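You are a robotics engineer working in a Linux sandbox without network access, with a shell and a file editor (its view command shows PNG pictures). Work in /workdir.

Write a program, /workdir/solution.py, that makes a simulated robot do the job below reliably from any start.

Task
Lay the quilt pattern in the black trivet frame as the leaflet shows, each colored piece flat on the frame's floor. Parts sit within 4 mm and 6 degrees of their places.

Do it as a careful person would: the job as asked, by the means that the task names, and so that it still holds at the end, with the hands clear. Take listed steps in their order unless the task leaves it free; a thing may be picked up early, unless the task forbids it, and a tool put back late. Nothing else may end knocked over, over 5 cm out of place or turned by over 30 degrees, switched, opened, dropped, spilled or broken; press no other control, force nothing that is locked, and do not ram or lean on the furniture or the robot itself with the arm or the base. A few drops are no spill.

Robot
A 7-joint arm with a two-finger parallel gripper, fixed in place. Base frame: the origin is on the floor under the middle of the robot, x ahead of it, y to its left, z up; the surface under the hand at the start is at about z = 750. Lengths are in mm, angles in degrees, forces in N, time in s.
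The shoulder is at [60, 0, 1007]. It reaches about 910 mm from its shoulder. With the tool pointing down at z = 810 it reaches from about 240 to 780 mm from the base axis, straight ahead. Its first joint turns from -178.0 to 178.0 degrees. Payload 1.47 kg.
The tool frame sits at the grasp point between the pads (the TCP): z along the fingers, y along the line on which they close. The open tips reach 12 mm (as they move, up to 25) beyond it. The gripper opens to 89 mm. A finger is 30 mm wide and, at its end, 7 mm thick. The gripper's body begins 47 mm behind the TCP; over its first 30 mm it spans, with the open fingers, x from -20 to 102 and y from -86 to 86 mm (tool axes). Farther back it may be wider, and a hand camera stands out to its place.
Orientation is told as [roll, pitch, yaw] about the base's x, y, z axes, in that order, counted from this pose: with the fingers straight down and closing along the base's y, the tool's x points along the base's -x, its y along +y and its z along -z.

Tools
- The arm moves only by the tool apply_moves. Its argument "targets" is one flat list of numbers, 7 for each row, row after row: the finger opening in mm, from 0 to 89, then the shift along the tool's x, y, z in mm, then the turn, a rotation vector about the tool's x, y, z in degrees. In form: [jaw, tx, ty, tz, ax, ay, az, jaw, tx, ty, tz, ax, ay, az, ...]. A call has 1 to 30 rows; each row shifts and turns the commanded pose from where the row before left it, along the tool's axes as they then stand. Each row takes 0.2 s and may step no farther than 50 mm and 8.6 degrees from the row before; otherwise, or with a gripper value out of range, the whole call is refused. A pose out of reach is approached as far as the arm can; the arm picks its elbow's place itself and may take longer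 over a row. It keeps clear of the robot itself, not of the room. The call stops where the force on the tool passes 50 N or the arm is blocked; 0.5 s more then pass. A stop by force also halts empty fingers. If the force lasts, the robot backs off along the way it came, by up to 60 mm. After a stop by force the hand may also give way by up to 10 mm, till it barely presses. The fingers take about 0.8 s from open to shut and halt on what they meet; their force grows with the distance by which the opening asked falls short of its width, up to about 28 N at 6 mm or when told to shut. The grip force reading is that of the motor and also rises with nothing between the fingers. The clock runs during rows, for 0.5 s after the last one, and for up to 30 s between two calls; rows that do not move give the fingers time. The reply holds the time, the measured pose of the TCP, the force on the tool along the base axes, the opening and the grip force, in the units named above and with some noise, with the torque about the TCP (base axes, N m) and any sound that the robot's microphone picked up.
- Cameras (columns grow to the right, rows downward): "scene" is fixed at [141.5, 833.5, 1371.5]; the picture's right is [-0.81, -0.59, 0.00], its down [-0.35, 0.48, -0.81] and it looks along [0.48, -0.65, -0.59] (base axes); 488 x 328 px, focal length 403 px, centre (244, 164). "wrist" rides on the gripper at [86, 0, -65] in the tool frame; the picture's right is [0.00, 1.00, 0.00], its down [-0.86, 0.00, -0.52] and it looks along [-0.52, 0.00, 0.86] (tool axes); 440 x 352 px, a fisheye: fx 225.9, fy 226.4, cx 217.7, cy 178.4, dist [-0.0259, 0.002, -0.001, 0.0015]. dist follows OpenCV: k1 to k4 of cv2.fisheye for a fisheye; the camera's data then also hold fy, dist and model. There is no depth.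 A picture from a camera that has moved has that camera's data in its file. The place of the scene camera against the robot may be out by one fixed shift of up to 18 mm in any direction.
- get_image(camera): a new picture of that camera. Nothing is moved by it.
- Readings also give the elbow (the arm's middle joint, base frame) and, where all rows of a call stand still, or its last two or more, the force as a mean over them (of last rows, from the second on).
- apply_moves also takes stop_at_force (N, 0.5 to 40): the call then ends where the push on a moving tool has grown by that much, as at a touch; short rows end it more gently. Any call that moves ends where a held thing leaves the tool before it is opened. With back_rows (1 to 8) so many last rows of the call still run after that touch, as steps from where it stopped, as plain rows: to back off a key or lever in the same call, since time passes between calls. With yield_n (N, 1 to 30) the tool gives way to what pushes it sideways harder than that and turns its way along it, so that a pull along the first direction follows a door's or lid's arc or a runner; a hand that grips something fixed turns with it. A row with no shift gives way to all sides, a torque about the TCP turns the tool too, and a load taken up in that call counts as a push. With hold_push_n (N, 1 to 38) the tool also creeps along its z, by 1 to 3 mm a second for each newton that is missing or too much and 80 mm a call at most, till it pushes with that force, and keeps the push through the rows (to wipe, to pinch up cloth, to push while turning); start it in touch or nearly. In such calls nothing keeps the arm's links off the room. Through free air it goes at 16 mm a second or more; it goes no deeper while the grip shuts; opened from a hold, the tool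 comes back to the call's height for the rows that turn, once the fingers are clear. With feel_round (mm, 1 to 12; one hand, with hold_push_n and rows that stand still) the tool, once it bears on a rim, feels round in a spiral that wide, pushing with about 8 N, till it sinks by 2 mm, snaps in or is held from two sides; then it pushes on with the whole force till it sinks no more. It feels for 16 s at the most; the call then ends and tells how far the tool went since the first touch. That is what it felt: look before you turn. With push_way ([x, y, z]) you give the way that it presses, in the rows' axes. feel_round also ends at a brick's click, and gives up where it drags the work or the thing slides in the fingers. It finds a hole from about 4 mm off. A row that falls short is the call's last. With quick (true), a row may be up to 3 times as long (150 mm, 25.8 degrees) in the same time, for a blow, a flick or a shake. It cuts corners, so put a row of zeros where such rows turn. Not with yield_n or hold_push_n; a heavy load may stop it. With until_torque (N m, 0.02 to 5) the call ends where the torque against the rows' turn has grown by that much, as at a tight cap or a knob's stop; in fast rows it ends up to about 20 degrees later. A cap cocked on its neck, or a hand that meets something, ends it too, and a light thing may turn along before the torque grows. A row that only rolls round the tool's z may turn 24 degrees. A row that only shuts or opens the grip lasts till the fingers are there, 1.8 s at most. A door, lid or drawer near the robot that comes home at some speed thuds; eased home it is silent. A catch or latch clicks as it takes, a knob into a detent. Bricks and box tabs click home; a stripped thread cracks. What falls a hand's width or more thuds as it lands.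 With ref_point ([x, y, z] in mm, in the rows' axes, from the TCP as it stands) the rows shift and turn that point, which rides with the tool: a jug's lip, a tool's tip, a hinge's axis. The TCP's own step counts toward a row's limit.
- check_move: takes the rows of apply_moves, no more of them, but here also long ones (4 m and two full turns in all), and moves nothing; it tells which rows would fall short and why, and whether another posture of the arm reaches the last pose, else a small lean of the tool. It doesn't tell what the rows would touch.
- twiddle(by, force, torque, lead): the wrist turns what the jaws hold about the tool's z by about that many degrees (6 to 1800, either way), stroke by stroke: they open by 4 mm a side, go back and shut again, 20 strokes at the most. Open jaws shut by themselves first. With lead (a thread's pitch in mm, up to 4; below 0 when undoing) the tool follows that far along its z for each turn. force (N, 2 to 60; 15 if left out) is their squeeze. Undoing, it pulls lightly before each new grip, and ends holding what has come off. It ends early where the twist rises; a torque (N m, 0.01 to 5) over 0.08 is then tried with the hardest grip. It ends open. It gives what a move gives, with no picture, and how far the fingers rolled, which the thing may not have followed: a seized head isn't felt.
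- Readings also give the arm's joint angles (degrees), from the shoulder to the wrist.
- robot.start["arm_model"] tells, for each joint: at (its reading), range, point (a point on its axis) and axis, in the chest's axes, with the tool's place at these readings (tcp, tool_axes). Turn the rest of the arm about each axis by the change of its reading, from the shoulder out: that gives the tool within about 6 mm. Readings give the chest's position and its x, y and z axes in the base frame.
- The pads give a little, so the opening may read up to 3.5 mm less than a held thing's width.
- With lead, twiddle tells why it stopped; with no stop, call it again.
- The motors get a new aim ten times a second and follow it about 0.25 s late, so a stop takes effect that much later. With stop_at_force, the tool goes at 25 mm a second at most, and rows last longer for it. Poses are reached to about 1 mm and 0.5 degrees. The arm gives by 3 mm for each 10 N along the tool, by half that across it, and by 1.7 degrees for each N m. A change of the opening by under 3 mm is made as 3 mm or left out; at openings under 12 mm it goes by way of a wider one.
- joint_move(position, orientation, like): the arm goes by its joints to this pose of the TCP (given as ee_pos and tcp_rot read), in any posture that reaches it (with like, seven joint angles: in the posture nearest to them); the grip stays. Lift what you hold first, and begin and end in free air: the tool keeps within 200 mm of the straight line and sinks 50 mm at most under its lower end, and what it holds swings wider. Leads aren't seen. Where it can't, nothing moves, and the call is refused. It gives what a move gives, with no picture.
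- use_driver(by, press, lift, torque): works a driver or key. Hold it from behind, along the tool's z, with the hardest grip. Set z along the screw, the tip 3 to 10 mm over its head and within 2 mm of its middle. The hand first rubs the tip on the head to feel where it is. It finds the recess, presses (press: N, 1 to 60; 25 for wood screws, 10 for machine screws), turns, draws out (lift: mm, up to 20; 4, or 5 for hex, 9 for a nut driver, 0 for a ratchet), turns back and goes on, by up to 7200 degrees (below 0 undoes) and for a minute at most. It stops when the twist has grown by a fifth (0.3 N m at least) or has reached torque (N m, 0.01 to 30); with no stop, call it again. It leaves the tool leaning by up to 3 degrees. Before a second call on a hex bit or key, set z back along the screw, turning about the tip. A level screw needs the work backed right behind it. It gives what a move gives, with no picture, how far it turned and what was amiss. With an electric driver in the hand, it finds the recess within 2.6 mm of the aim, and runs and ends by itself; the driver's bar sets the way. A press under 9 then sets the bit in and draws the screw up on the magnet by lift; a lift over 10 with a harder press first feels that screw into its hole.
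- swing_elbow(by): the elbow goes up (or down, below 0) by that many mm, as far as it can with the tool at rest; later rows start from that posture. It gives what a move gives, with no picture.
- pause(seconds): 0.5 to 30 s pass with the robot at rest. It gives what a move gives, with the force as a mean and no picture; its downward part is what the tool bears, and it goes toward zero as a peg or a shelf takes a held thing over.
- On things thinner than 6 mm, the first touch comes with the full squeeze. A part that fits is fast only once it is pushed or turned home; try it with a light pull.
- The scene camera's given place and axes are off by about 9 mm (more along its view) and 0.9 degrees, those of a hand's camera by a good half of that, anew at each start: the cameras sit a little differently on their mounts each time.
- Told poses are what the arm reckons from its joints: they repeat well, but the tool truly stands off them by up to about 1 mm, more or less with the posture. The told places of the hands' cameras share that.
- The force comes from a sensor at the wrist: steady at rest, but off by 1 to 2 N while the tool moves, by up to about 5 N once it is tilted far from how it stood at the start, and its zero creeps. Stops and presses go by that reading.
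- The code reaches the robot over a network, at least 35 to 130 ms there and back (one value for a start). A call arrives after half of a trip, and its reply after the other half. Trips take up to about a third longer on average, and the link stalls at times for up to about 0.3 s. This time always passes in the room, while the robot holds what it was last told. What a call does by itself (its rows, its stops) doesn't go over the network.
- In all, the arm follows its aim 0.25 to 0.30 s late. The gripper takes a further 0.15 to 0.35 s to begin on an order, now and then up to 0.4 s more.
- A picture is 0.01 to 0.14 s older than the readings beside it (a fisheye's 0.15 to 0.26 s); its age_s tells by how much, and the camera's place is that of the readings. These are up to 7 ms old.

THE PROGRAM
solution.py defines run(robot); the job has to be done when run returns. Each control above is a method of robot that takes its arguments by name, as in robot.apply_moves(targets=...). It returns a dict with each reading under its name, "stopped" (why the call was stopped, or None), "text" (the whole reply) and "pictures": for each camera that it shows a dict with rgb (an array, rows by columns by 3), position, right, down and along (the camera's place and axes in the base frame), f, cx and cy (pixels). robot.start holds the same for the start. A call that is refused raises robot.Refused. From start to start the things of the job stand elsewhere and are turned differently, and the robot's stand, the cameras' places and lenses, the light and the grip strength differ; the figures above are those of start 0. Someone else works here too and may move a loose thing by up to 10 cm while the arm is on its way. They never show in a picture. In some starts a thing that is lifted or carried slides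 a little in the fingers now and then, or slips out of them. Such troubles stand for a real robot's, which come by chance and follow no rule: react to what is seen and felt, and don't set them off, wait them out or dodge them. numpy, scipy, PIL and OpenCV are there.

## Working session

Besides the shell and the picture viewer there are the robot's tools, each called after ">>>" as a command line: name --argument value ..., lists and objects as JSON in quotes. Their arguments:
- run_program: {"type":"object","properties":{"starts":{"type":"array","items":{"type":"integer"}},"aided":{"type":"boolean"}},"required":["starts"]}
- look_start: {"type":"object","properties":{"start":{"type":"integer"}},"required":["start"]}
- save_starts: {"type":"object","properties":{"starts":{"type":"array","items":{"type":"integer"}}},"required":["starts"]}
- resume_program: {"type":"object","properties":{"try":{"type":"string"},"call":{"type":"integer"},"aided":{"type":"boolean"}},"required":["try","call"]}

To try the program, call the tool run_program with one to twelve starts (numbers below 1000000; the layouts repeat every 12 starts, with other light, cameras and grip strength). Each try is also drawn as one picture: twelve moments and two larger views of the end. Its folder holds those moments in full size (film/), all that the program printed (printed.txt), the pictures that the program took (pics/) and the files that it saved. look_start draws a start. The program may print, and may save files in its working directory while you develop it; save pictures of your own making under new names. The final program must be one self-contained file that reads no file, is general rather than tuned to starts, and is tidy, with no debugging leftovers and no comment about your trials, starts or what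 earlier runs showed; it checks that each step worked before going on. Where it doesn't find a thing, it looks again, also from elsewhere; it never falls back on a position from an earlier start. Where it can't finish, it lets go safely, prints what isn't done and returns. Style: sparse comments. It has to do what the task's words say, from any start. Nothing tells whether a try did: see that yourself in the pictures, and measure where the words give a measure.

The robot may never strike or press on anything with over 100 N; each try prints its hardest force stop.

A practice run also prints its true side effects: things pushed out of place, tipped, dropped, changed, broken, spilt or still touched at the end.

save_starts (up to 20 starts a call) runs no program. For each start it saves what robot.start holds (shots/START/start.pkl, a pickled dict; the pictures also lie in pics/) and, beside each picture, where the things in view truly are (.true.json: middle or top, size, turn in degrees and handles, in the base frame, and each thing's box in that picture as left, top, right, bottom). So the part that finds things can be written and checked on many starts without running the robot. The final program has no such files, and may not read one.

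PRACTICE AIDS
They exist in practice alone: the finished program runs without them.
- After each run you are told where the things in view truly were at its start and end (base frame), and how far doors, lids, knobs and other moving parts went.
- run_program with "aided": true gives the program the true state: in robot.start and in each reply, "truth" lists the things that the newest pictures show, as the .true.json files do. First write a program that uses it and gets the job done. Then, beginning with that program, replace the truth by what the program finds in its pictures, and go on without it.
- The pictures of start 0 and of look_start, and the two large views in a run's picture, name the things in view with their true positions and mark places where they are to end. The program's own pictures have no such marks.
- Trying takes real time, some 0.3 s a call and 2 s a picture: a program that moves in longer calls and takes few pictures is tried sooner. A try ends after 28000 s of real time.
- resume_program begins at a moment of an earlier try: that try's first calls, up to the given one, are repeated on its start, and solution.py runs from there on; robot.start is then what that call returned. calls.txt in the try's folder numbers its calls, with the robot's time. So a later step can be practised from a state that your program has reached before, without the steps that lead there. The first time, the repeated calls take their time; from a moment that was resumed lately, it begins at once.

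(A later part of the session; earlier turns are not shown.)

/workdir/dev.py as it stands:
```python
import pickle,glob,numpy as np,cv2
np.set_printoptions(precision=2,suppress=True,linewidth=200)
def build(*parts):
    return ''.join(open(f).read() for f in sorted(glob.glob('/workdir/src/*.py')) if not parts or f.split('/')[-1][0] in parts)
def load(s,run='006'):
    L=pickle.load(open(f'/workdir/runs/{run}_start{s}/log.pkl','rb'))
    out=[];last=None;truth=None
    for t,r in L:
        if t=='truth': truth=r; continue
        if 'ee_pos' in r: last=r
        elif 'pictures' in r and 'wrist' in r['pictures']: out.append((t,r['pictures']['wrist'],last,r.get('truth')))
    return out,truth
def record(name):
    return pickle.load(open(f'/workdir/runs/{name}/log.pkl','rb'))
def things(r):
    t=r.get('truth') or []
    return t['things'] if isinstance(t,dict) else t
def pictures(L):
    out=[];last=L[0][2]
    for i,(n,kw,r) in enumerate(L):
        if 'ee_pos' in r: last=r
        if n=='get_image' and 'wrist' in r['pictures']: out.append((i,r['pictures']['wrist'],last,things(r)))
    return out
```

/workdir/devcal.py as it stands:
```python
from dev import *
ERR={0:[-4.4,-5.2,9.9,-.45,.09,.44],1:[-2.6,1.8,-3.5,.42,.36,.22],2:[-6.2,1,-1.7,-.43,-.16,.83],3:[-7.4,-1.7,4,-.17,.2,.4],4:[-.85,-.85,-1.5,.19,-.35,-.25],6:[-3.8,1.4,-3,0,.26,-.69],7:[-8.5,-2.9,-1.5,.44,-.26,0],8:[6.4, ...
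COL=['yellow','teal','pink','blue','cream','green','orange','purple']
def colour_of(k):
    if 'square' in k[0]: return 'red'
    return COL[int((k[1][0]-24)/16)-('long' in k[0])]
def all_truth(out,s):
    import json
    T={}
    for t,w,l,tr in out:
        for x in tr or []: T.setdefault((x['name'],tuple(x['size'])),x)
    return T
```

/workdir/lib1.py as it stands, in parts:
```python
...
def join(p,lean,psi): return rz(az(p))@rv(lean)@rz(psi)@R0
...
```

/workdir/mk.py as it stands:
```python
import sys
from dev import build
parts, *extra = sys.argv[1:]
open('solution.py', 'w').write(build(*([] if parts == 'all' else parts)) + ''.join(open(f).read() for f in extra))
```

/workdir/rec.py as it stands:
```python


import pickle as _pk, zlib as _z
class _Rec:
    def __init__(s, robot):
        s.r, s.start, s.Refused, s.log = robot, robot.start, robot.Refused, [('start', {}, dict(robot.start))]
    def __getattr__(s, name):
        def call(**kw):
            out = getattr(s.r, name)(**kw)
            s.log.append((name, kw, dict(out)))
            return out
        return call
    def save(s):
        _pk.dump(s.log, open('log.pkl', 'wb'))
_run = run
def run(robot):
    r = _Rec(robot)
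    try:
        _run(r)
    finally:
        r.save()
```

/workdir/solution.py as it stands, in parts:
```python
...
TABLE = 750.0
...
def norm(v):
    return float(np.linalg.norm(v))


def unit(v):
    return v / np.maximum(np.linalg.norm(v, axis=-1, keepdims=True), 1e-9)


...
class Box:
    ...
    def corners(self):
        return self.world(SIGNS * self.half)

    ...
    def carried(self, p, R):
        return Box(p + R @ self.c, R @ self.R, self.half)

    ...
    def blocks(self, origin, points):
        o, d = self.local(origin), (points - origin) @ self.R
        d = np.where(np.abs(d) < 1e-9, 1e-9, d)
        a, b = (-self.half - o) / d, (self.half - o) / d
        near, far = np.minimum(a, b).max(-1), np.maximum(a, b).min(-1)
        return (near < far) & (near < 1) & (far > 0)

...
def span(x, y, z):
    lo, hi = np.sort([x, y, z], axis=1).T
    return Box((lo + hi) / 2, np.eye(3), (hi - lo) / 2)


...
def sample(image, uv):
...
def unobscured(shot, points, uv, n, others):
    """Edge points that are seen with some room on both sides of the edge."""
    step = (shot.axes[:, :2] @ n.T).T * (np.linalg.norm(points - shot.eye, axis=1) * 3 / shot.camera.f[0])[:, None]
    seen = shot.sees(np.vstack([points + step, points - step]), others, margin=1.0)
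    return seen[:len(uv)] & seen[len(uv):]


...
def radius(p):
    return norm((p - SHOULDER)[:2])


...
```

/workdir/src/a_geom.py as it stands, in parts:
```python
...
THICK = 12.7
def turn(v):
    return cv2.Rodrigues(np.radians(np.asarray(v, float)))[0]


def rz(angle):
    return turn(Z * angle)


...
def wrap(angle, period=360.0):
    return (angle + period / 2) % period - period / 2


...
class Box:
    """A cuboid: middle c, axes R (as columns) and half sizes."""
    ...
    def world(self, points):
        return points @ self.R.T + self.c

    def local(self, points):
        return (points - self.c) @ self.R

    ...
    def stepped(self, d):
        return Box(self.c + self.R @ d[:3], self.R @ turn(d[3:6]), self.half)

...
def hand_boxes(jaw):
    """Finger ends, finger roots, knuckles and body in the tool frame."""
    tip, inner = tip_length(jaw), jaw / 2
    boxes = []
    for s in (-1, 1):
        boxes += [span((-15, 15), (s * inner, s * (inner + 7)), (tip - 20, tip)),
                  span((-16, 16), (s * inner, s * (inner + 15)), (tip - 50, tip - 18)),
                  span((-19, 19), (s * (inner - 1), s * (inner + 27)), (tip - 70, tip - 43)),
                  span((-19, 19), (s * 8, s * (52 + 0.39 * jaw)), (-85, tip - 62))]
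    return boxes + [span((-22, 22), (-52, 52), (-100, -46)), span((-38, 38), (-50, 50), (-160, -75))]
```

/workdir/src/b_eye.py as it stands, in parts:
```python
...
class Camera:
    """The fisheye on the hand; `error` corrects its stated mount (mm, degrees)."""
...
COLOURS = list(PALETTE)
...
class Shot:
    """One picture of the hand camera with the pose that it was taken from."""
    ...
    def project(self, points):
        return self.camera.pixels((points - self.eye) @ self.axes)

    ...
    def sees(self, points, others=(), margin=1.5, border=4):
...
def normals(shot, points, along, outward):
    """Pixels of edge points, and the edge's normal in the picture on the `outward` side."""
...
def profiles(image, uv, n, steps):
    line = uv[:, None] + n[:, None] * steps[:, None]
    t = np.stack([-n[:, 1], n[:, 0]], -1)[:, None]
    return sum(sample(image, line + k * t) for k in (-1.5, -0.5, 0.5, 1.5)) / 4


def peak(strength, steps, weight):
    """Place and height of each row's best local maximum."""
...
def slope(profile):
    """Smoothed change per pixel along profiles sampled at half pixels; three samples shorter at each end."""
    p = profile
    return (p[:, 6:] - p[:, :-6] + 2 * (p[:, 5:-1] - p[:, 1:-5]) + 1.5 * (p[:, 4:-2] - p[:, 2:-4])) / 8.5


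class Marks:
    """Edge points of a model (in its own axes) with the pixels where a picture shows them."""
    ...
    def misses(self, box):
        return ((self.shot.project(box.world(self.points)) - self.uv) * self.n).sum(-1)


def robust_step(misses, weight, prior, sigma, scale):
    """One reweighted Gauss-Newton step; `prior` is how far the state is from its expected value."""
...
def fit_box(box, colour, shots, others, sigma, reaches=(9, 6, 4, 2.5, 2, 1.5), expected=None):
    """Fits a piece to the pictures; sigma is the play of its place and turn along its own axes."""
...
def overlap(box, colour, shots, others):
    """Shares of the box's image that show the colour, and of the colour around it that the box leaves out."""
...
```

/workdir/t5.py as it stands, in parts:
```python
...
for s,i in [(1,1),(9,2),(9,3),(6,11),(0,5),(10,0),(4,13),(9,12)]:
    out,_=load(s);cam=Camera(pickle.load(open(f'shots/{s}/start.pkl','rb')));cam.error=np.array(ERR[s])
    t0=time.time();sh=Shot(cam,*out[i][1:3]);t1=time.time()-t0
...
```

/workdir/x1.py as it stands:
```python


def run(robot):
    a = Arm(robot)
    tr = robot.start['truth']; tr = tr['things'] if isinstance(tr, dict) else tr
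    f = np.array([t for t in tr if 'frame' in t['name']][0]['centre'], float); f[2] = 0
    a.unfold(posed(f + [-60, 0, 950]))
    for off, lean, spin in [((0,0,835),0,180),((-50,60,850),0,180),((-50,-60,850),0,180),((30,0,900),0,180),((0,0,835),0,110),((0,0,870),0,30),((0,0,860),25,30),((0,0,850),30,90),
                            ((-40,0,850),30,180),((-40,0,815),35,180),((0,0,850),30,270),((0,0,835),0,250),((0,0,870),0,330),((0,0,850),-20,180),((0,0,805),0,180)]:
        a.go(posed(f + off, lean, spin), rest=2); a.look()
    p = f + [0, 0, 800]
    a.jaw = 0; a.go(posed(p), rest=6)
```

```bash
cd /workdir && cat > t6.py <<'E'
from dev import *
exec(build('a','b'))
import sys
def ring(h,z,n):
    t=np.linspace(-h+5,h-5,n);P=[];T=[];O=[]
    for k in range(4):
        R=rz(90*k);P.append(np.c_[np.full(n,h),t,np.full(n,z)]@R.T);T+=[R@Y]*n;O+=[R@X]*n
    return np.vstack(P),np.array(T),np.array(O)
def frame_marks(shot,F,W,dims):
    res=[];e=F.local(shot.eye)
    for kind,(h,z) in enumerate(dims):
        P,T,O=ring(h,z,40)
        d=((e-P)*O).sum(1)/(e[2]-z)
        ok=[d<-.05,d>.05,(d<-.35),d<-.35][kind]&shot.sees(F.world(P),margin=3 if W<5 else 10)
        P,T,O,d=P[ok],T[ok],O[ok],d[ok]
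        if not len(P): continue
        uv,n=normals(shot,F.world(P),T@F.R.T,O@F.R.T)
        st=np.arange(-W-2,W+2.1,.5)
        g=slope(profiles(shot.grey,uv,n,st))*(1,1,1,-1)[kind]
        s,hh=peak(g,st[3:-3],np.ones(len(st)-6))
        ok=hh>[4,4,1.2,1.2][kind]
        m=Marks(shot,P[ok],(uv+n*s[:,None])[ok],n[ok],np.ones(ok.sum()));m.kind=kind;m.O=O[ok];m.d=d[ok];m.mm=1/np.abs(((shot.project(F.world(P+O))-uv)*n).sum(1))[ok];res.append(m)
    return res
ims=[]
for s in (1,2,8):
    L=record(f'007_start{s}');cam=Camera(L[0][2]);PP=pictures(L);shots=[Shot(cam,w,l) for _,w,l,_ in PP]
    t=[v for v in PP[0][3] if 'frame' in v['name']][0]
    F=Box([*t['centre'][:2],750],rz(t['yaw']),[85,85,12]);dims=np.array([[85,12],[85,0],[77,12],[77,6.]])
    f0=cam.f.copy();m0=cam.middle.copy();k0=cam.dist.copy();I=np.zeros(5)
    for W,sc in [(20,10),(14,5),(8,2),(4,1),(2,.5),(2,.4),(2,.4),(1.5,.4),(1.5,.4)]:
        M=[m for sh in shots for m in frame_marks(sh,F,W,dims)]
        use=[m for m in M if m.kind<2 or W<4]
        e0=cam.error.copy()
        def setI(v): cam.f=f0+v[:2];cam.middle=m0+v[2:4];cam.dist=k0+[v[4]/100,0,0,0]
        def mis(d):
            cam.error=e0+d[:6];G=F.stepped(np.array([d[6],d[7],0,0,0,d[8]]));setI(I+d[18:])
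            return np.concatenate([Marks(m.shot,m.points+m.O*d[9+2*m.kind]+Z*d[10+2*m.kind]+m.O*0,m.uv+m.n*d[17]*(-1 if m.kind==3 else 1),m.n,1).misses(G) for m in use])
        fr=.01 if W>4 else 3
        d,sd=robust_step(mis,np.concatenate([m.weight for m in use]),np.r_[e0,np.zeros(12),I],[8,8,8,1,1,1,30,30,10]+[fr,fr,fr,.01,fr,fr,fr,fr,.001]+[fr*float(sys.argv[1])]*5,sc)
        I=I+d[18:];setI(I);dims=dims+d[9:17].reshape(4,2);cam.error=e0+d[:6];F=F.stepped(np.array([d[6],d[7],0,0,0,d[8]]))
    print(s,dims.ravel(),sd[9:17],'\n ',cam.error,sd[:6],F.c[:2]-t['centre'][:2],round(wrap(F.yaw-t['yaw']),2),'I',I,sd[18:])
    print('  per shot',' '.join('%.2f'%np.std(np.clip(np.concatenate([m.misses(F) for m in M if m.shot is sh]),-1,1)) for sh in shots))
    for k in range(4):
        if not [m for m in M if m.kind==k]: continue
        r=np.concatenate([m.misses(F)*m.mm for m in M if m.kind==k]);dd=np.concatenate([m.d for m in M if m.kind==k])
        print('  ',k,len(r),[ '%.2f'%np.median(r[(dd>=a)&(dd<b)]) for a,b in [(-3,-1.3),(-1.3,-.9),(-.9,-.6),(-.6,-.35),(-.35,-.2),(-.2,0),(0,.3),(.3,2)] if ((dd>=a)&(dd<b)).sum()>5])
    im=np.full((704,880,3),255,np.uint8)
    for m in M:
        if m.kind==0:
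            for uv,n,r in zip(m.uv,m.n,m.misses(F)): cv2.line(im,tuple((uv*2).astype(int)),tuple((uv*2-n*r*20).astype(int)),(0,0,255) if r>0 else (255,0,0))
    ims.append(im)
cv2.imwrite('v/a.png',np.hstack(ims[:2]))
E
python3 t6.py 1
```

```text
1 [84.45 11.1  84.76 -0.   77.27 12.16 75.91  6.42] [0.08 0.14 0.13 0.01 0.13 0.21 0.12 0.17] 
  [-2.48  2.43 -3.66 -0.12  0.52  0.46] [0.24 0.15 0.3  0.16 0.18 0.03] [ 0.18 -0.21] -0.26 I [-0.46 -0.62  1.44  1.86  0.  ] [0.34 0.36 0.77 0.73 0.11]
  per shot 0.38 0.44 0.31 0.37 0.28 0.24 0.27 0.12 0.28 0.31 0.34 0.27 0.21 0.39 0.46
   0 1883 ['-0.79', '-0.18', '0.32', '0.16', '-0.14', '-0.08']
   1 88 ['-0.05']
   2 1355 ['2.35', '0.23', '0.00', '0.05']
   3 1394 ['0.14', '0.01', '-0.07', '0.01']
2 [84.17 11.35 83.96  0.01 77.2  12.21 75.97  6.15] [0.1  0.19 0.13 0.01 0.15 0.23 0.13 0.2 ] 
  [-5.21  0.26 -1.9  -0.95  0.11  0.27] [0.3  0.16 0.35 0.12 0.17 0.04] [ 0.13 -0.26] -0.15 I [ 0.03  0.41 -0.15  1.22  0.04] [0.45 0.49 0.67 0.54 0.12]
  per shot 0.23 0.30 0.32 0.25 0.48 0.34 0.30 0.25 0.31 0.22 0.32 0.28 0.29 0.27 0.27
   0 1490 ['-0.66', '-0.05', '0.16', '0.11', '-0.08', '-0.11']
   1 240 ['-0.40', '0.10']
   2 1042 ['1.21', '0.11', '-0.03', '0.10']
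   3 1111 ['0.03', '0.00', '-0.01', '0.02']
8 [84.17 10.84 84.63 -0.   77.03 11.61 75.78  6.27] [0.09 0.14 0.1  0.01 0.13 0.19 0.12 0.17] 
  [ 6.93 -1.55 -1.93 -0.11 -0.05  0.23] [0.31 0.17 0.34 0.15 0.19 0.03] [ 0.29 -0.95] -0.05 I [-0.76 -0.89  0.79  1.03  0.  ] [0.42 0.45 0.78 0.71 0.13]
  per shot 0.23 0.24 0.27 0.24 0.21 0.26 0.44 0.30 0.25 0.31 0.49 0.30 0.27 0.22 0.24
   0 1814 ['-0.47', '-0.06', '0.31', '0.19', '-0.09', '-0.18']
   1 184 ['-0.01']
   2 1327 ['-0.23', '0.19', '-0.03', '0.00']
   3 1367 ['-0.01', '-0.00', '-0.02', '0.01']
```

View /workdir/v/a.png

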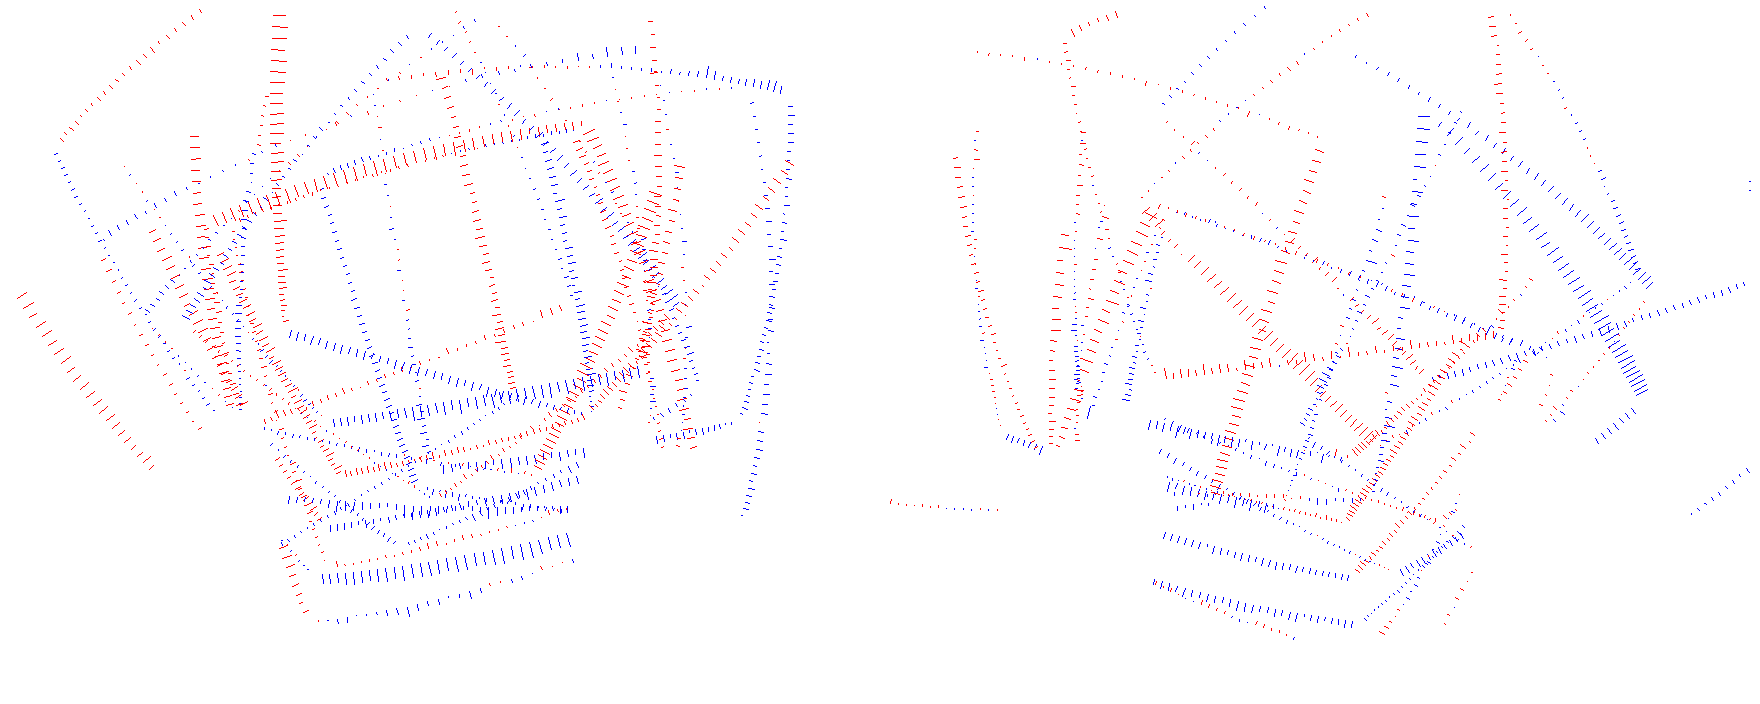

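```bash
cd /workdir
cat > src/d_find.py <<'E'


CELL = 2.0
FLOOR, RIM, INNER, OUTER = 6.0, 12.0, 76.5, 85.0


def top_view(shots, image, middle, extent, z, others=()):
    """Grid points at height z, the mean of image(shot) at each, and how many pictures see it."""
    axes = [m + np.arange(-e, e + 1, CELL) for m, e in zip(middle, extent)]
    grid = np.stack(np.meshgrid(*axes, [z], indexing="ij"), -1)[:, :, 0]
    total = count = 0
    for shot in shots:
        if not hasattr(shot, "open"):
            points = shot.eye + shot.camera.rays[1::3, 1::3] @ shot.axes.T * 400
            shot.open = shot.sees(points.reshape(-1, 3)).reshape(points.shape[:2]).astype(np.float32)
        uv = shot.project(grid)
        seen = (sample(shot.open, (uv - 1) / 3) > 0.99) & ((grid - shot.eye) @ shot.axes[:, 2] > 0)
        seen &= unit(shot.eye - grid)[..., 2] > 0.45
        for box in others:
            seen[seen] = ~box.blocks(shot.eye, grid[seen])
        total, count = total + seen * sample(image(shot).astype(np.float32), uv), count + seen
    return grid, total / np.maximum(count, 1), count


def blobs(grid, mask, least):
    """Bounding rectangles (middle, heading, length, width) of a top view's patches of at least that area."""
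    count, labels, stats, _ = cv2.connectedComponentsWithStats(mask.astype(np.uint8))
    for k in range(1, count):
        if stats[k, cv2.CC_STAT_AREA] * CELL ** 2 >= least:
            middle, (a, b), angle = cv2.minAreaRect(grid[labels == k][:, :2].astype(np.float32))
            yield np.array(middle), angle + (90 if b > a else 0), max(a, b) + CELL, min(a, b) + CELL


def opened(mask, size):
    return cv2.morphologyEx(mask.astype(np.uint8), cv2.MORPH_OPEN, np.ones((size, size), np.uint8))


def frame_at(xy, yaw):
    """The frame's own axes have their origin on the table under its middle."""
    return Box([xy[0], xy[1], TABLE], rz(yaw), [OUTER, OUTER, RIM])


def frame_parts(frame):
    wall = span((INNER, OUTER - 1), (1 - OUTER, OUTER - 1), (0, RIM))
    floor = span((-INNER, INNER), (-INNER, INNER), (0, FLOOR))
    return [floor.carried(frame.c, frame.R)] + [wall.carried(frame.c, frame.R @ rz(90 * k)) for k in range(4)]


def spot_frame(shots, middle, extent, others=()):
    """The best match of a dark square rim with lighter table around it."""
    def dark(shot):
        return np.where(shot.mask("grey"), np.clip((0.68 - shot.light) / 0.15, -1, 1), -1)

    grid, value, _ = top_view(shots, dark, middle, np.add(extent, 130), TABLE + RIM, others)
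    offsets = np.stack(np.meshgrid(*[np.arange(-136, 137, CELL)] * 2, indexing="ij"), -1)
    best = (-np.inf, None)
    for yaw in range(0, 90, 3):
        ring = np.abs(offsets @ rz(yaw)[:2, :2]).max(-1)
        rim, around = (ring > 75) & (ring < 84), (ring > 86) & (ring < 96)
        kernel = (rim / rim.sum() - around / around.sum()).astype(np.float32)
        score = cv2.filter2D(value.astype(np.float32), -1, kernel, borderType=cv2.BORDER_CONSTANT)[65:-65, 65:-65]
        k = np.unravel_index(score.argmax(), score.shape)
        best = max(best, (score[k], frame_at(grid[65:, 65:][k], yaw)), key=lambda b: b[0])
    return best[1]


# Edges of the frame's wall: distance from the middle, height, range of view slopes, brighter side, least contrast.
FRAME_EDGES = [(84.45, 10.6, (-0.73, -0.04), 1, 3.0), (83.2, 12.3, (-1.7, -0.73), 1, 3.0), (84.5, 0.0, (0.1, 2.0), 1, 3.0),
               (77.2, 12.1, (-1.3, -0.35), 1, 1.2), (75.9, 6.3, (-1.3, -0.35), -1, 1.2)]


def frame_marks(shot, frame, others, reach):
    outward = np.repeat([X, Y, -X, -Y], 36, 0)
    along = np.cross(Z, outward)
    steps, eye, parts = np.arange(-reach - 2, reach + 2.1, 0.5), frame.local(shot.eye), []
    for half, z, (low, high), sign, least in FRAME_EDGES[:5 if reach < 3 else 3]:
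        points = outward * half + along * np.tile(np.linspace(5 - half, half - 5, 36), 4)[:, None] + Z * z
        view = ((eye - points) * outward).sum(1) / (eye[2] - z)
        uv, n = normals(shot, frame.world(points), along @ frame.R.T, outward @ frame.R.T)
        ok = (view > low) & (view < high) & unobscured(shot, frame.world(points), uv, n, others)
        if ok.any():
            points, uv, n = points[ok], uv[ok], n[ok]
            near = np.exp(-0.5 * (steps[3:-3] / reach) ** 2)
            shift, height = peak(sign * slope(profiles(shot.grey, uv, n, steps)), steps[3:-3], near)
            parts.append((points, uv + n * shift[:, None], n, (height > least) * (1.0 if least > 2 else 0.5)))
    empty = (np.zeros((0, 3)), np.zeros((0, 2)), np.zeros((0, 2)), np.zeros(0))
    return Marks(shot, *map(np.concatenate, zip(empty, *parts)))


def fit_frame(frame, shots, others=(), calibrate=False, reaches=(8, 5, 2.5, 2, 1.5)):
    """Fits the frame, and if asked the camera's mount; also gives the worst picture's share of edges met."""
    camera = shots[0].camera
    play = [6, 6, 6, 0.7, 0.7, 0.7] if calibrate else []
    for reach in reaches:
        marks = [frame_marks(shot, frame, others, reach) for shot in shots]
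        weight, error = np.concatenate([m.weight for m in marks]), camera.error
        if np.count_nonzero(weight) < 20:
            return frame, 0.0

        def misses(d):
            camera.error = error + d[3:] if calibrate else error
            moved = frame_at(frame.c[:2] + d[:2], frame.yaw + d[2])
            return np.concatenate([m.misses(moved) for m in marks])

        d, spread = robust_step(misses, weight, np.r_[0, 0, 0, error[:len(play)]], [10, 10, 5] + play, 0.3 + 0.3 * reach)
        misses(d)
        frame = frame_at(frame.c[:2] + d[:2], frame.yaw + d[2])
    shares = [np.mean((np.abs(m.misses(frame)) < 1) & (m.weight > 0)) for m in marks if len(m.weight) > 15]
    return frame, min(shares, default=0.0) * (spread[:2].max() < 1.0)


TABLE_MIDDLE, TABLE_EXTENT = (600, 90), (350, 580)


def find_boards(shots):
    grid, share, count = top_view(shots, lambda s: s.mask("board"), TABLE_MIDDLE, TABLE_EXTENT, TABLE + 8)
    mask = cv2.morphologyEx(opened((share > 0.55) & (count > 1), 4), cv2.MORPH_CLOSE, np.ones((11, 11), np.uint8))
    return [Box([*middle, TABLE + 4], rz(yaw), [length / 2, width / 2, 4])
            for middle, yaw, length, width in blobs(grid, mask, 8000)]


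def find_leaflet(shots):
    """The standing leaflet as a slab, from features that neighbouring pictures see well above the table."""
    sift, features, points = cv2.SIFT_create(), [], []
    for shot in shots:
        keys, words = sift.detectAndCompute(shot.grey.astype(np.uint8), shot.camera.lit.astype(np.uint8))
        uv = np.array([k.pt for k in keys]).reshape(-1, 2)
        features.append((shot.eye, unit(sample(shot.camera.rays.astype(np.float32), uv)) @ shot.axes.T, words))
    for (eye_a, rays_a, words_a), (eye_b, rays_b, words_b) in zip(features, features[1:]):
        if min(len(rays_a), len(rays_b)) < 2:
            continue
        for best, second in cv2.BFMatcher().knnMatch(words_a, words_b, k=2):
            rays = np.stack([rays_a[best.queryIdx], -rays_b[best.trainIdx]], 1)
            depths = np.linalg.lstsq(rays, eye_b - eye_a, rcond=None)[0]
            if best.distance < 0.85 * second.distance and depths.min() > 80 and norm(rays @ depths + eye_a - eye_b) < 3:
                points.append(eye_a + rays[:, 0] * depths[0])
    points = np.array([p for p in points if 30 < p[2] - TABLE < 400 and radius(p) < 1100]).reshape(-1, 3)
    if len(points) < 12:
        return []
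    best, random = np.zeros(len(points), bool), np.random.default_rng(0)
    for a, b, c in points[random.integers(len(points), size=(1500, 3))]:
        n = unit(np.cross(b - a, c - a))
        close = np.abs((points - a) @ n) < 5
        if 0.1 < abs(n[2]) < 0.8 and close.sum() > best.sum():
            best = close
    if best.sum() < 12:
        return []
    middle = points[best].mean(0)
    n = np.linalg.svd(points[best] - middle, full_matrices=False)[2][2]
    n = n * np.sign(n[2])
    across = unit(np.cross(Z, n))
    R = np.stack([across, np.cross(n, across), n], 1)
    sideways = (points[best] - middle) @ across
    foot = (TABLE - middle[2]) / R[2, 1]
    return [span((sideways.min() - 30, sideways.max() + 30), (foot - 5, foot + 360), (-40, 3)).carried(middle, R)]
E
cat > t7.py <<'E'
from devcal import *
exec(build('a','b','c','d'))
import time
ims=[]
for s in range(12):
    out,truth=load(s);cam=Camera(pickle.load(open(f'shots/{s}/start.pkl','rb')))
    t0=time.time()
    sv=[Shot(cam,w,l) for t,w,l,_ in out if t=='survey'];fr=[Shot(cam,w,l) for t,w,l,_ in out if t=='frame']
    t=[v for k,v in truth.items() if 'frame' in k[0]][0]
    F=spot_frame(sv,TABLE_MIDDLE,(250,400));t1=time.time()
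    F1=spot_frame(fr[:1],F.c[:2],(120,120))
    F2,q=fit_frame(F1,fr,calibrate=True,reaches=(20,14,8,5,2.5,2,1.5,1.5));t2=time.time()
    B=find_boards(sv);t3=time.time();Lf=find_leaflet(sv);t4=time.time()
    print(s,F.c[:2]-t['centre'][:2],F1.c[:2]-t['centre'][:2],F2.c[:2]-t['centre'][:2],'%.2f q%.2f'%(wrap(F2.yaw-t['yaw'],90),q),cam.error,np.diff([t0,t1,t2,t3,t4]))
    print('   ',[(b.c[:2].round(),b.half[:2]*2,round(b.yaw)) for b in B],[(b.c.round(),b.half[0]*2,round(b.yaw),round(b.tilt)) for b in Lf])
    im=np.dstack([top_view(sv,lambda sh:sh.rgb[...,k],TABLE_MIDDLE,TABLE_EXTENT,752)[1] for k in (2,1,0)]).astype(np.uint8).copy()
    px=lambda P:np.round(((P[:,:2]-np.subtract(TABLE_MIDDLE,TABLE_EXTENT))/2)[:,::-1]).astype(np.int32)
    for b in B+[F2]: cv2.polylines(im,[px(b.corners()[[0,2,6,4]])],True,(0,255,0))
    for b in Lf: cv2.polylines(im,[px(b.corners()[[1,3,7,5]])],True,(0,0,255))
    ims.append(im[::-1,::-1])
cv2.imwrite('v/a.png',np.vstack([np.hstack(ims[k:k+3]) for k in range(0,12,3)]))
E
python3 t7.py
```

```text
0 [-1. -6.] [3. 0.] [-0.47 -0.82] -0.20 q0.90 [-2.9  -4.96  9.48 -0.61 -0.02  0.47] [0.76 0.36 0.1  0.21]
    [(array([ 603., -158.]), array([250., 248.]), 90), (array([603., 382.]), array([250., 248.]), 90)] [(array([856.,  70., 894.]), np.float64(453.74244948586676), -94, 60)]
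1 [7. 2.] [3. 2.] [ 0.19 -0.26] -0.00 q0.89 [-2.    1.54 -3.62  0.28  0.43  0.24] [0.73 0.35 0.09 0.2 ]
    [(array([ 603., -159.]), array([252., 252.]), 90), (array([603., 367.]), array([254.67, 248.78]), 91)] [(array([869., 148., 894.]), np.float64(455.9012926540161), -90, 60)]
2 [8. 0.] [10.  2.] [-0.56  0.63] -0.23 q0.91 [-5.83  1.09 -1.97 -0.5  -0.17  0.74] [0.74 0.36 0.09 0.21]
    [(array([ 657., -212.]), array([254.6 , 250.06]), 88), (array([653., 333.]), array([252., 248.]), 90)] [(array([915.,  67., 894.]), np.float64(453.96136144693963), -88, 60)]
3 [2. 0.] [6. 0.] [-1.05  0.29] 0.73 q0.89 [-6.61 -3.24  3.54 -0.23  0.77 -0.34] [0.73 0.36 0.09 0.19]
    [(array([600., 379.]), array([254.7 , 247.86]), 91), (array([ 621., -155.]), array([252.82, 205.67]), 93)] [(array([862., 148., 890.]), np.float64(417.3543369433278), -91, 58)]
4 [ 2. -2.] [ 4. -2.] [ 0.12 -0.31] -0.64 q0.89 [-0.13 -0.89 -2.14  0.17 -0.34 -0.33] [0.75 0.37 0.1  0.2 ]
    [(array([576., 379.]), array([254.17, 250.86]), 98), (array([ 631., -165.]), array([254.76, 205.45]), 97)] [(array([876., 107., 894.]), np.float64(454.3922757429684), -90, 60)]
5 [5. 0.] [7. 2.] [-0.92  0.78] 0.46 q0.89 [-7.87  0.37  7.28 -0.34 -0.17  0.15] [0.76 0.38 0.1  0.23]
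    [(array([602., 333.]), array([252., 250.]), 90), (array([ 608., -202.]), array([250., 250.]), 90)] [(array([883.,  32., 894.]), np.float64(439.89938233262956), -90, 60)]
6 [8. 7.] [4. 1.] [-0.41 -0.18] 0.43 q0.89 [-2.73  1.8  -3.67  0.    0.11 -0.55] [0.73 0.37 0.09 0.23]
    [(array([ 603., -159.]), array([252., 252.]), 0), (array([601., 378.]), array([254., 248.]), 90)] [(array([861.,  87., 894.]), np.float64(459.0404698934485), -90, 60)]
7 [ 5. -2.] [ 9. -2.] [-1.26  0.15] -0.21 q0.91 [-7.09 -2.74 -1.75  0.26 -0.28 -0.18] [0.72 0.38 0.1  0.2 ]
    [(array([ 603., -160.]), array([250., 248.]), 90), (array([602., 381.]), array([252., 250.]), 90)] [(array([854.,  56., 894.]), np.float64(453.0406473450863), -92, 60)]
8 [-4. -6.] [-4. -4.] [ 0.25 -0.99] 0.23 q0.94 [ 7.21 -2.22 -3.17  0.21 -0.05 -0.01] [0.64 0.32 0.08 0.18]
    [(array([603., 329.]), array([252., 248.]), 90), (array([ 614., -193.]), array([252., 250.]), 90)] [(array([874.,  70., 894.]), np.float64(448.87073382917407), -93, 60)]
9 [-2. -3.] [ 2. -5.] [0.18 0.06] 0.26 q0.94 [-0.63  1.48  8.49 -0.31 -0.48 -0.29] [0.65 0.32 0.08 0.19]
    [(array([654., 336.]), array([252.13, 251.16]), 86), (array([ 662., -209.]), array([253.24, 250.55]), 91)] [(array([925.,  91., 894.]), np.float64(452.3176476788433), -87, 60)]
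10 [ 0. -3.] [ 2. -5.] [0.18 1.09] -0.15 q0.87 [-1.97 -5.06  5.92 -0.34  0.14  0.02] [0.63 0.33 0.08 0.17]
    [(array([603., 383.]), array([252., 248.]), 90), (array([ 636., -170.]), array([255.24, 201.11]), 93)] [(array([880., 139., 895.]), np.float64(455.3933730410557), -91, 60)]
11 [0. 0.] [-2.  0.] [ 0.45 -0.28] 0.23 q0.93 [ 0.57 -1.85  2.59  0.18  0.5   0.43] [0.65 0.33 0.08 0.21]
    [(array([604., 381.]), array([252.45, 248.65]), 89), (array([ 619., -166.]), array([253.67, 250.91]), 91)] [(array([864.,  70., 894.]), np.float64(456.7778611993756), -91, 60)]
```

View /workdir/v/a.png

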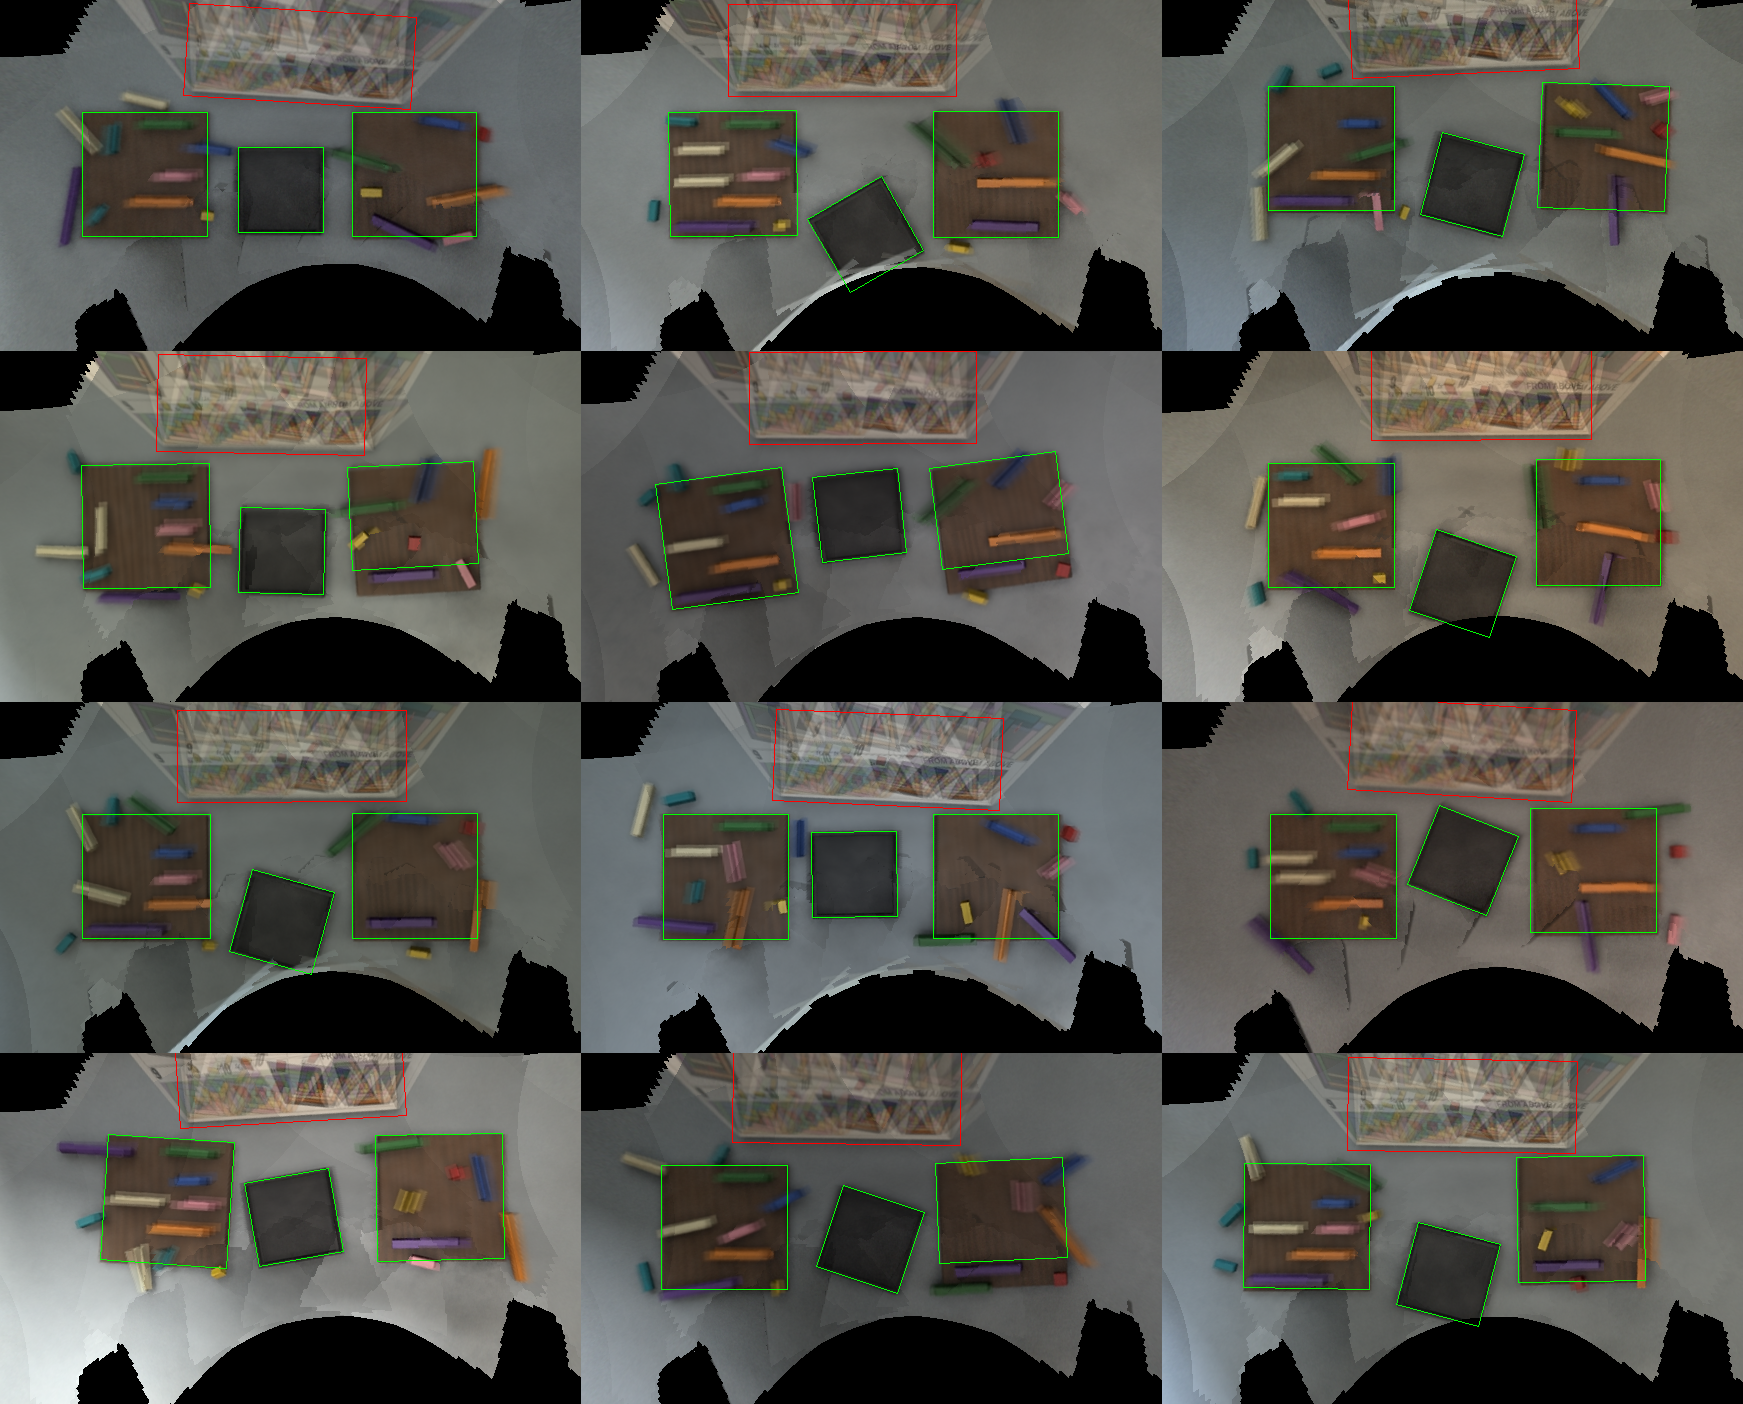

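```bash
cd /workdir && python3 - <<'E'
import re
s=open('src/a_geom.py').read()
s=s.replace("span((-22, 22), (-52, 52), (-100, -46)), span((-38, 38), (-50, 50), (-160, -75))","span((-24, 24), (-56, 56), (-100, -45)), span((-38, 38), (-50, 50), (-160, -75))")
open('src/a_geom.py','w').write(s)
E
cat > src/e_pieces.py <<'E'


WIDE = 16.0


class Piece:
    """`place` is its middle in the frame, `way` the heading of its length there, `box` where it was last seen."""

    def __init__(self, colour, length, width, place, way):
        self.colour, self.half = colour, np.array([length, width, THICK]) / 2
        self.place, self.way = np.array([*place, FLOOR + THICK / 2]), way
        self.box, self.laid = None, False

    def __str__(self):
        return f"{self.colour} {2 * self.half[0]:.0f} mm piece"

    def home(self, frame):
        return Box(frame.world(self.place), frame.R @ rz(self.way), self.half)


def pattern():
    """The leaflet's pieces in its order, from the outside in; x is its right and y its top."""
    pieces = []
    for k, colour in enumerate(COLOURS[:8]):
        length, out = 152 - WIDE * k, 68 - WIDE * (k // 2)
        if k % 2 == 0:
            places = (0, out), (-out, -8)
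        else:
            places = (8, -out), (out, 0)
        pieces += [Piece(colour, length, WIDE, places[0], 0), Piece(colour, length - WIDE, WIDE, places[1], 90)]
    return pieces + [Piece("red", 24, 24, (0, 0), 0)]


def upright(box):
    """The same cuboid with its z axis up, or with its y axis up if it lies on its side."""
    k = 2 if abs(box.R[2, 2]) > 0.3 else 1
    return box if box.R[2, k] > 0 else Box(box.c, box.R * [1, -1, -1], box.half)


def judge(box, colour, shots, others, sigma=(8, 8, 6, 15, 10, 15), **options):
    box, edges = fit_box(box, colour, shots, others, sigma, **options)
    filled, stray = overlap(box, colour, shots, others)
    return edges + filled - 1.5 * stray - 0.1 * max(0, TABLE - 2 - (box.c[2] - box.rise)), upright(box)


def closest(shots, point, count):
    shots = [s for s in shots if s.sees(point[None], border=20)[0]]
    return sorted(shots, key=lambda s: norm(s.eye - point))[:count]


def sightings(pieces, shots, middle, extent, others):
    """Scored poses for pieces of one colour, from every patch of it that the pictures agree on."""
    colour, found = pieces[0].colour, []
    grid, share, count = top_view(shots, lambda s: opened(s.mask(colour), 3), middle, extent, TABLE + 14, others)
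    for xy, yaw, length, width in blobs(grid, opened((share > 0.6) & (count > 1), 3), 130):
        point = np.array([*xy, TABLE + 12])
        near = closest(shots, point, 4)
        for piece in pieces:
            if len(near) < 2 or width > 45 or not -22 < length - 2 * piece.half[0] < 20:
                continue
            starts = [(0, 0), (0, 90), (0, 35), (0, -35)]
            if piece.half[0] < 13:
                starts += [(90, roll) for _, roll in starts]
            fits = [judge(Box(point, rz(yaw + spin) @ turn(X * roll), piece.half), colour, near, others)
                    for spin, roll in starts]
            found.append((*max(fits, key=lambda f: f[0]), piece))
    return sorted(found, key=lambda f: -f[0])
E
cat > t8.py <<'E'
from devcal import *
exec(build('a','b','c','d','e'))
import time,sys
for s in map(int,sys.argv[1:]):
    out,truth=load(s);cam=Camera(pickle.load(open(f'shots/{s}/start.pkl','rb')))
    sv=[Shot(cam,w,l) for t,w,l,_ in out if t=='survey'];fr=[Shot(cam,w,l) for t,w,l,_ in out if t=='frame']
    F=spot_frame(sv,TABLE_MIDDLE,(250,400));F1=spot_frame(fr[:1],F.c[:2],(120,120))
    F2,q=fit_frame(F1,fr,calibrate=True,reaches=(20,14,8,5,2.5,2,1.5,1.5))
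    for sh in sv: del sh.open
    B=find_boards(sv);Lf=find_leaflet(sv);T={(colour_of(k),k[1][0]):v for k,v in all_truth(out,s).items() if 'inlay' in k[0]}
    P=pattern();t0=time.time();print('start',s)
    for col in COLOURS[:9]:
        ps=[p for p in P if p.colour==col];line=''
        for sc,b,p in sightings(ps,sv,TABLE_MIDDLE,TABLE_EXTENT,Lf):
            t=T.get((col,2*p.half[0]))
            line+=' | %d %.2f '%(2*p.half[0],sc)+(('%s y%.0f t%.0f/%d'%((b.c-t['centre']).round(1),wrap(b.yaw-t['yaw'],90 if col=='red' else 180),b.tilt,t['tilt']) if norm(b.c-t['centre'])<20 else 'WRONG') if t else '? %s t%.0f'%(b.c.round(),b.tilt))
        print('  ',col,line)
    print(time.time()-t0)
E
python3 t8.py 0 1 6
```

```text
start 0
   purple  | 136 1.47 ? [546. 523. 763.] t38 | 152 1.14 ? [539. 526. 758.] t35
   orange  | 136 1.74 [-1.8  0.3  0.1] y0 t9/0 | 120 1.55 [-0.2 -0.3 -0.9] y-0 t2/0 | 136 1.37 WRONG
   green  | 104 1.72 [ 0.5 -0.1 -1.2] y-0 t4/0 | 120 1.66 [ 0.1 -0.5  0.3] y1 t4/0 | 120 1.55 WRONG
   cream  | 88 1.67 [ 0.  -1.4 -0.8] y-1 t1/0 | 104 1.53 [ 0.8 -2.  -0.2] y-1 t7/0 | 104 1.40 WRONG
   blue  | 88 1.66 [-0.9 -0.3  0.5] y1 t6/0 | 72 1.63 [ 0.5 -1.2 -1.4] y1 t11/10 | 72 1.54 WRONG | 88 1.15 WRONG
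   pink  | 72 1.62 [-0.2  0.2 -1.6] y-0 t0/0
   teal  | 56 1.86 [-0.1 -1.   1. ] y0 t5/0 | 40 1.67 [ 0.3  0.2 -1.1] y0 t6/0 | 40 1.49 WRONG | 56 1.25 WRONG
   yellow  | 24 1.82 [-0.5 -0.4  1.3] y2 t2/0 | 24 1.05 WRONG | 40 0.88 WRONG | 40 0.46 [-0.1 10.9  0.3] y75 t45/0
   red  | 24 1.50 [-1.3 -0.4  0.5] y14 t35/32
4.0130040645599365
start 1
   purple  | 152 1.78 ? [504. 395. 763.] t5
   orange  | 120 1.56 [ 0.8 -1.3  0.1] y0 t6/0 | 136 1.37 WRONG
   green  | 120 1.74 [ 0.9 -0.4  1.7] y1 t0/0 | 104 1.68 [-0.7 -1.7  2.5] y1 t1/0 | 120 1.43 WRONG
   cream  | 88 1.60 [ 0.  -0.9  0.6] y0 t4/0 | 104 1.53 [-0.6  0.   0.5] y0 t11/0 | 104 1.40 WRONG
   blue  | 88 1.65 [ 1.2 -0.8  1.1] y1 t88/0 | 72 1.61 [ 1.1 -1.   0.6] y-0 t4/0 | 72 1.42 WRONG | 88 1.35 WRONG
   pink  | 56 1.79 [1.1 1.1 2.7] y-0 t11/11 | 72 1.59 [-0.2 -1.2 -0.3] y1 t8/0 | 72 1.48 WRONG
   teal  | 56 1.79 [-0.3  1.   1.5] y1 t8/0 | 40 1.72 [-0.4 -0.2 -1.9] y1 t3/0 | 56 1.33 WRONG
   yellow  | 24 1.75 [ 0.8 -0.6  1. ] y-2 t1/0 | 40 1.27 WRONG
   red  | 24 1.66 [ 1.2 -0.2  2. ] y-2 t3/0
3.8455188274383545
start 6
   purple  | 152 1.66 [-0.5 -1.8  0.8] y0 t2/0
   orange 
   green  | 104 1.69 [-1.6  0.4  1.3] y1 t2/0 | 120 1.55 [-0.3 -0.  -3. ] y1 t9/9 | 104 1.48 WRONG | 120 1.47 WRONG
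   cream  | 88 1.64 [-0.9  1.2 -0.9] y0 t1/0 | 104 1.43 [-0.1  0.4  1.4] y0 t6/0 | 104 1.04 WRONG
   blue  | 72 1.54 [-0.4 -1.9  3.5] y0 t9/0 | 88 1.47 [1.3 0.1 1. ] y1 t4/0 | 88 1.32 WRONG | 72 1.26 WRONG
   pink  | 56 1.66 [1.9 0.2 2.3] y1 t14/0 | 72 1.53 [-1.2 -1.9  3.3] y0 t8/0 | 72 1.25 WRONG
   teal  | 40 1.61 [-1.4 -0.5 -0.6] y-0 t5/0 | 56 1.53 [-1.9  1.3 -3.4] y-0 t14/14 | 40 1.22 WRONG | 56 0.07 WRONG
   yellow  | 40 1.79 [-1.1 -1.2 -0.3] y4 t87/90 | 24 1.71 [ 0.1 -1.2 -0. ] y1 t34/38 | 24 1.21 WRONG | 40 1.05 WRONG
   red  | 24 1.60 [ 1.  -0.7  0.4] y0 t4/0
3.976954460144043
```

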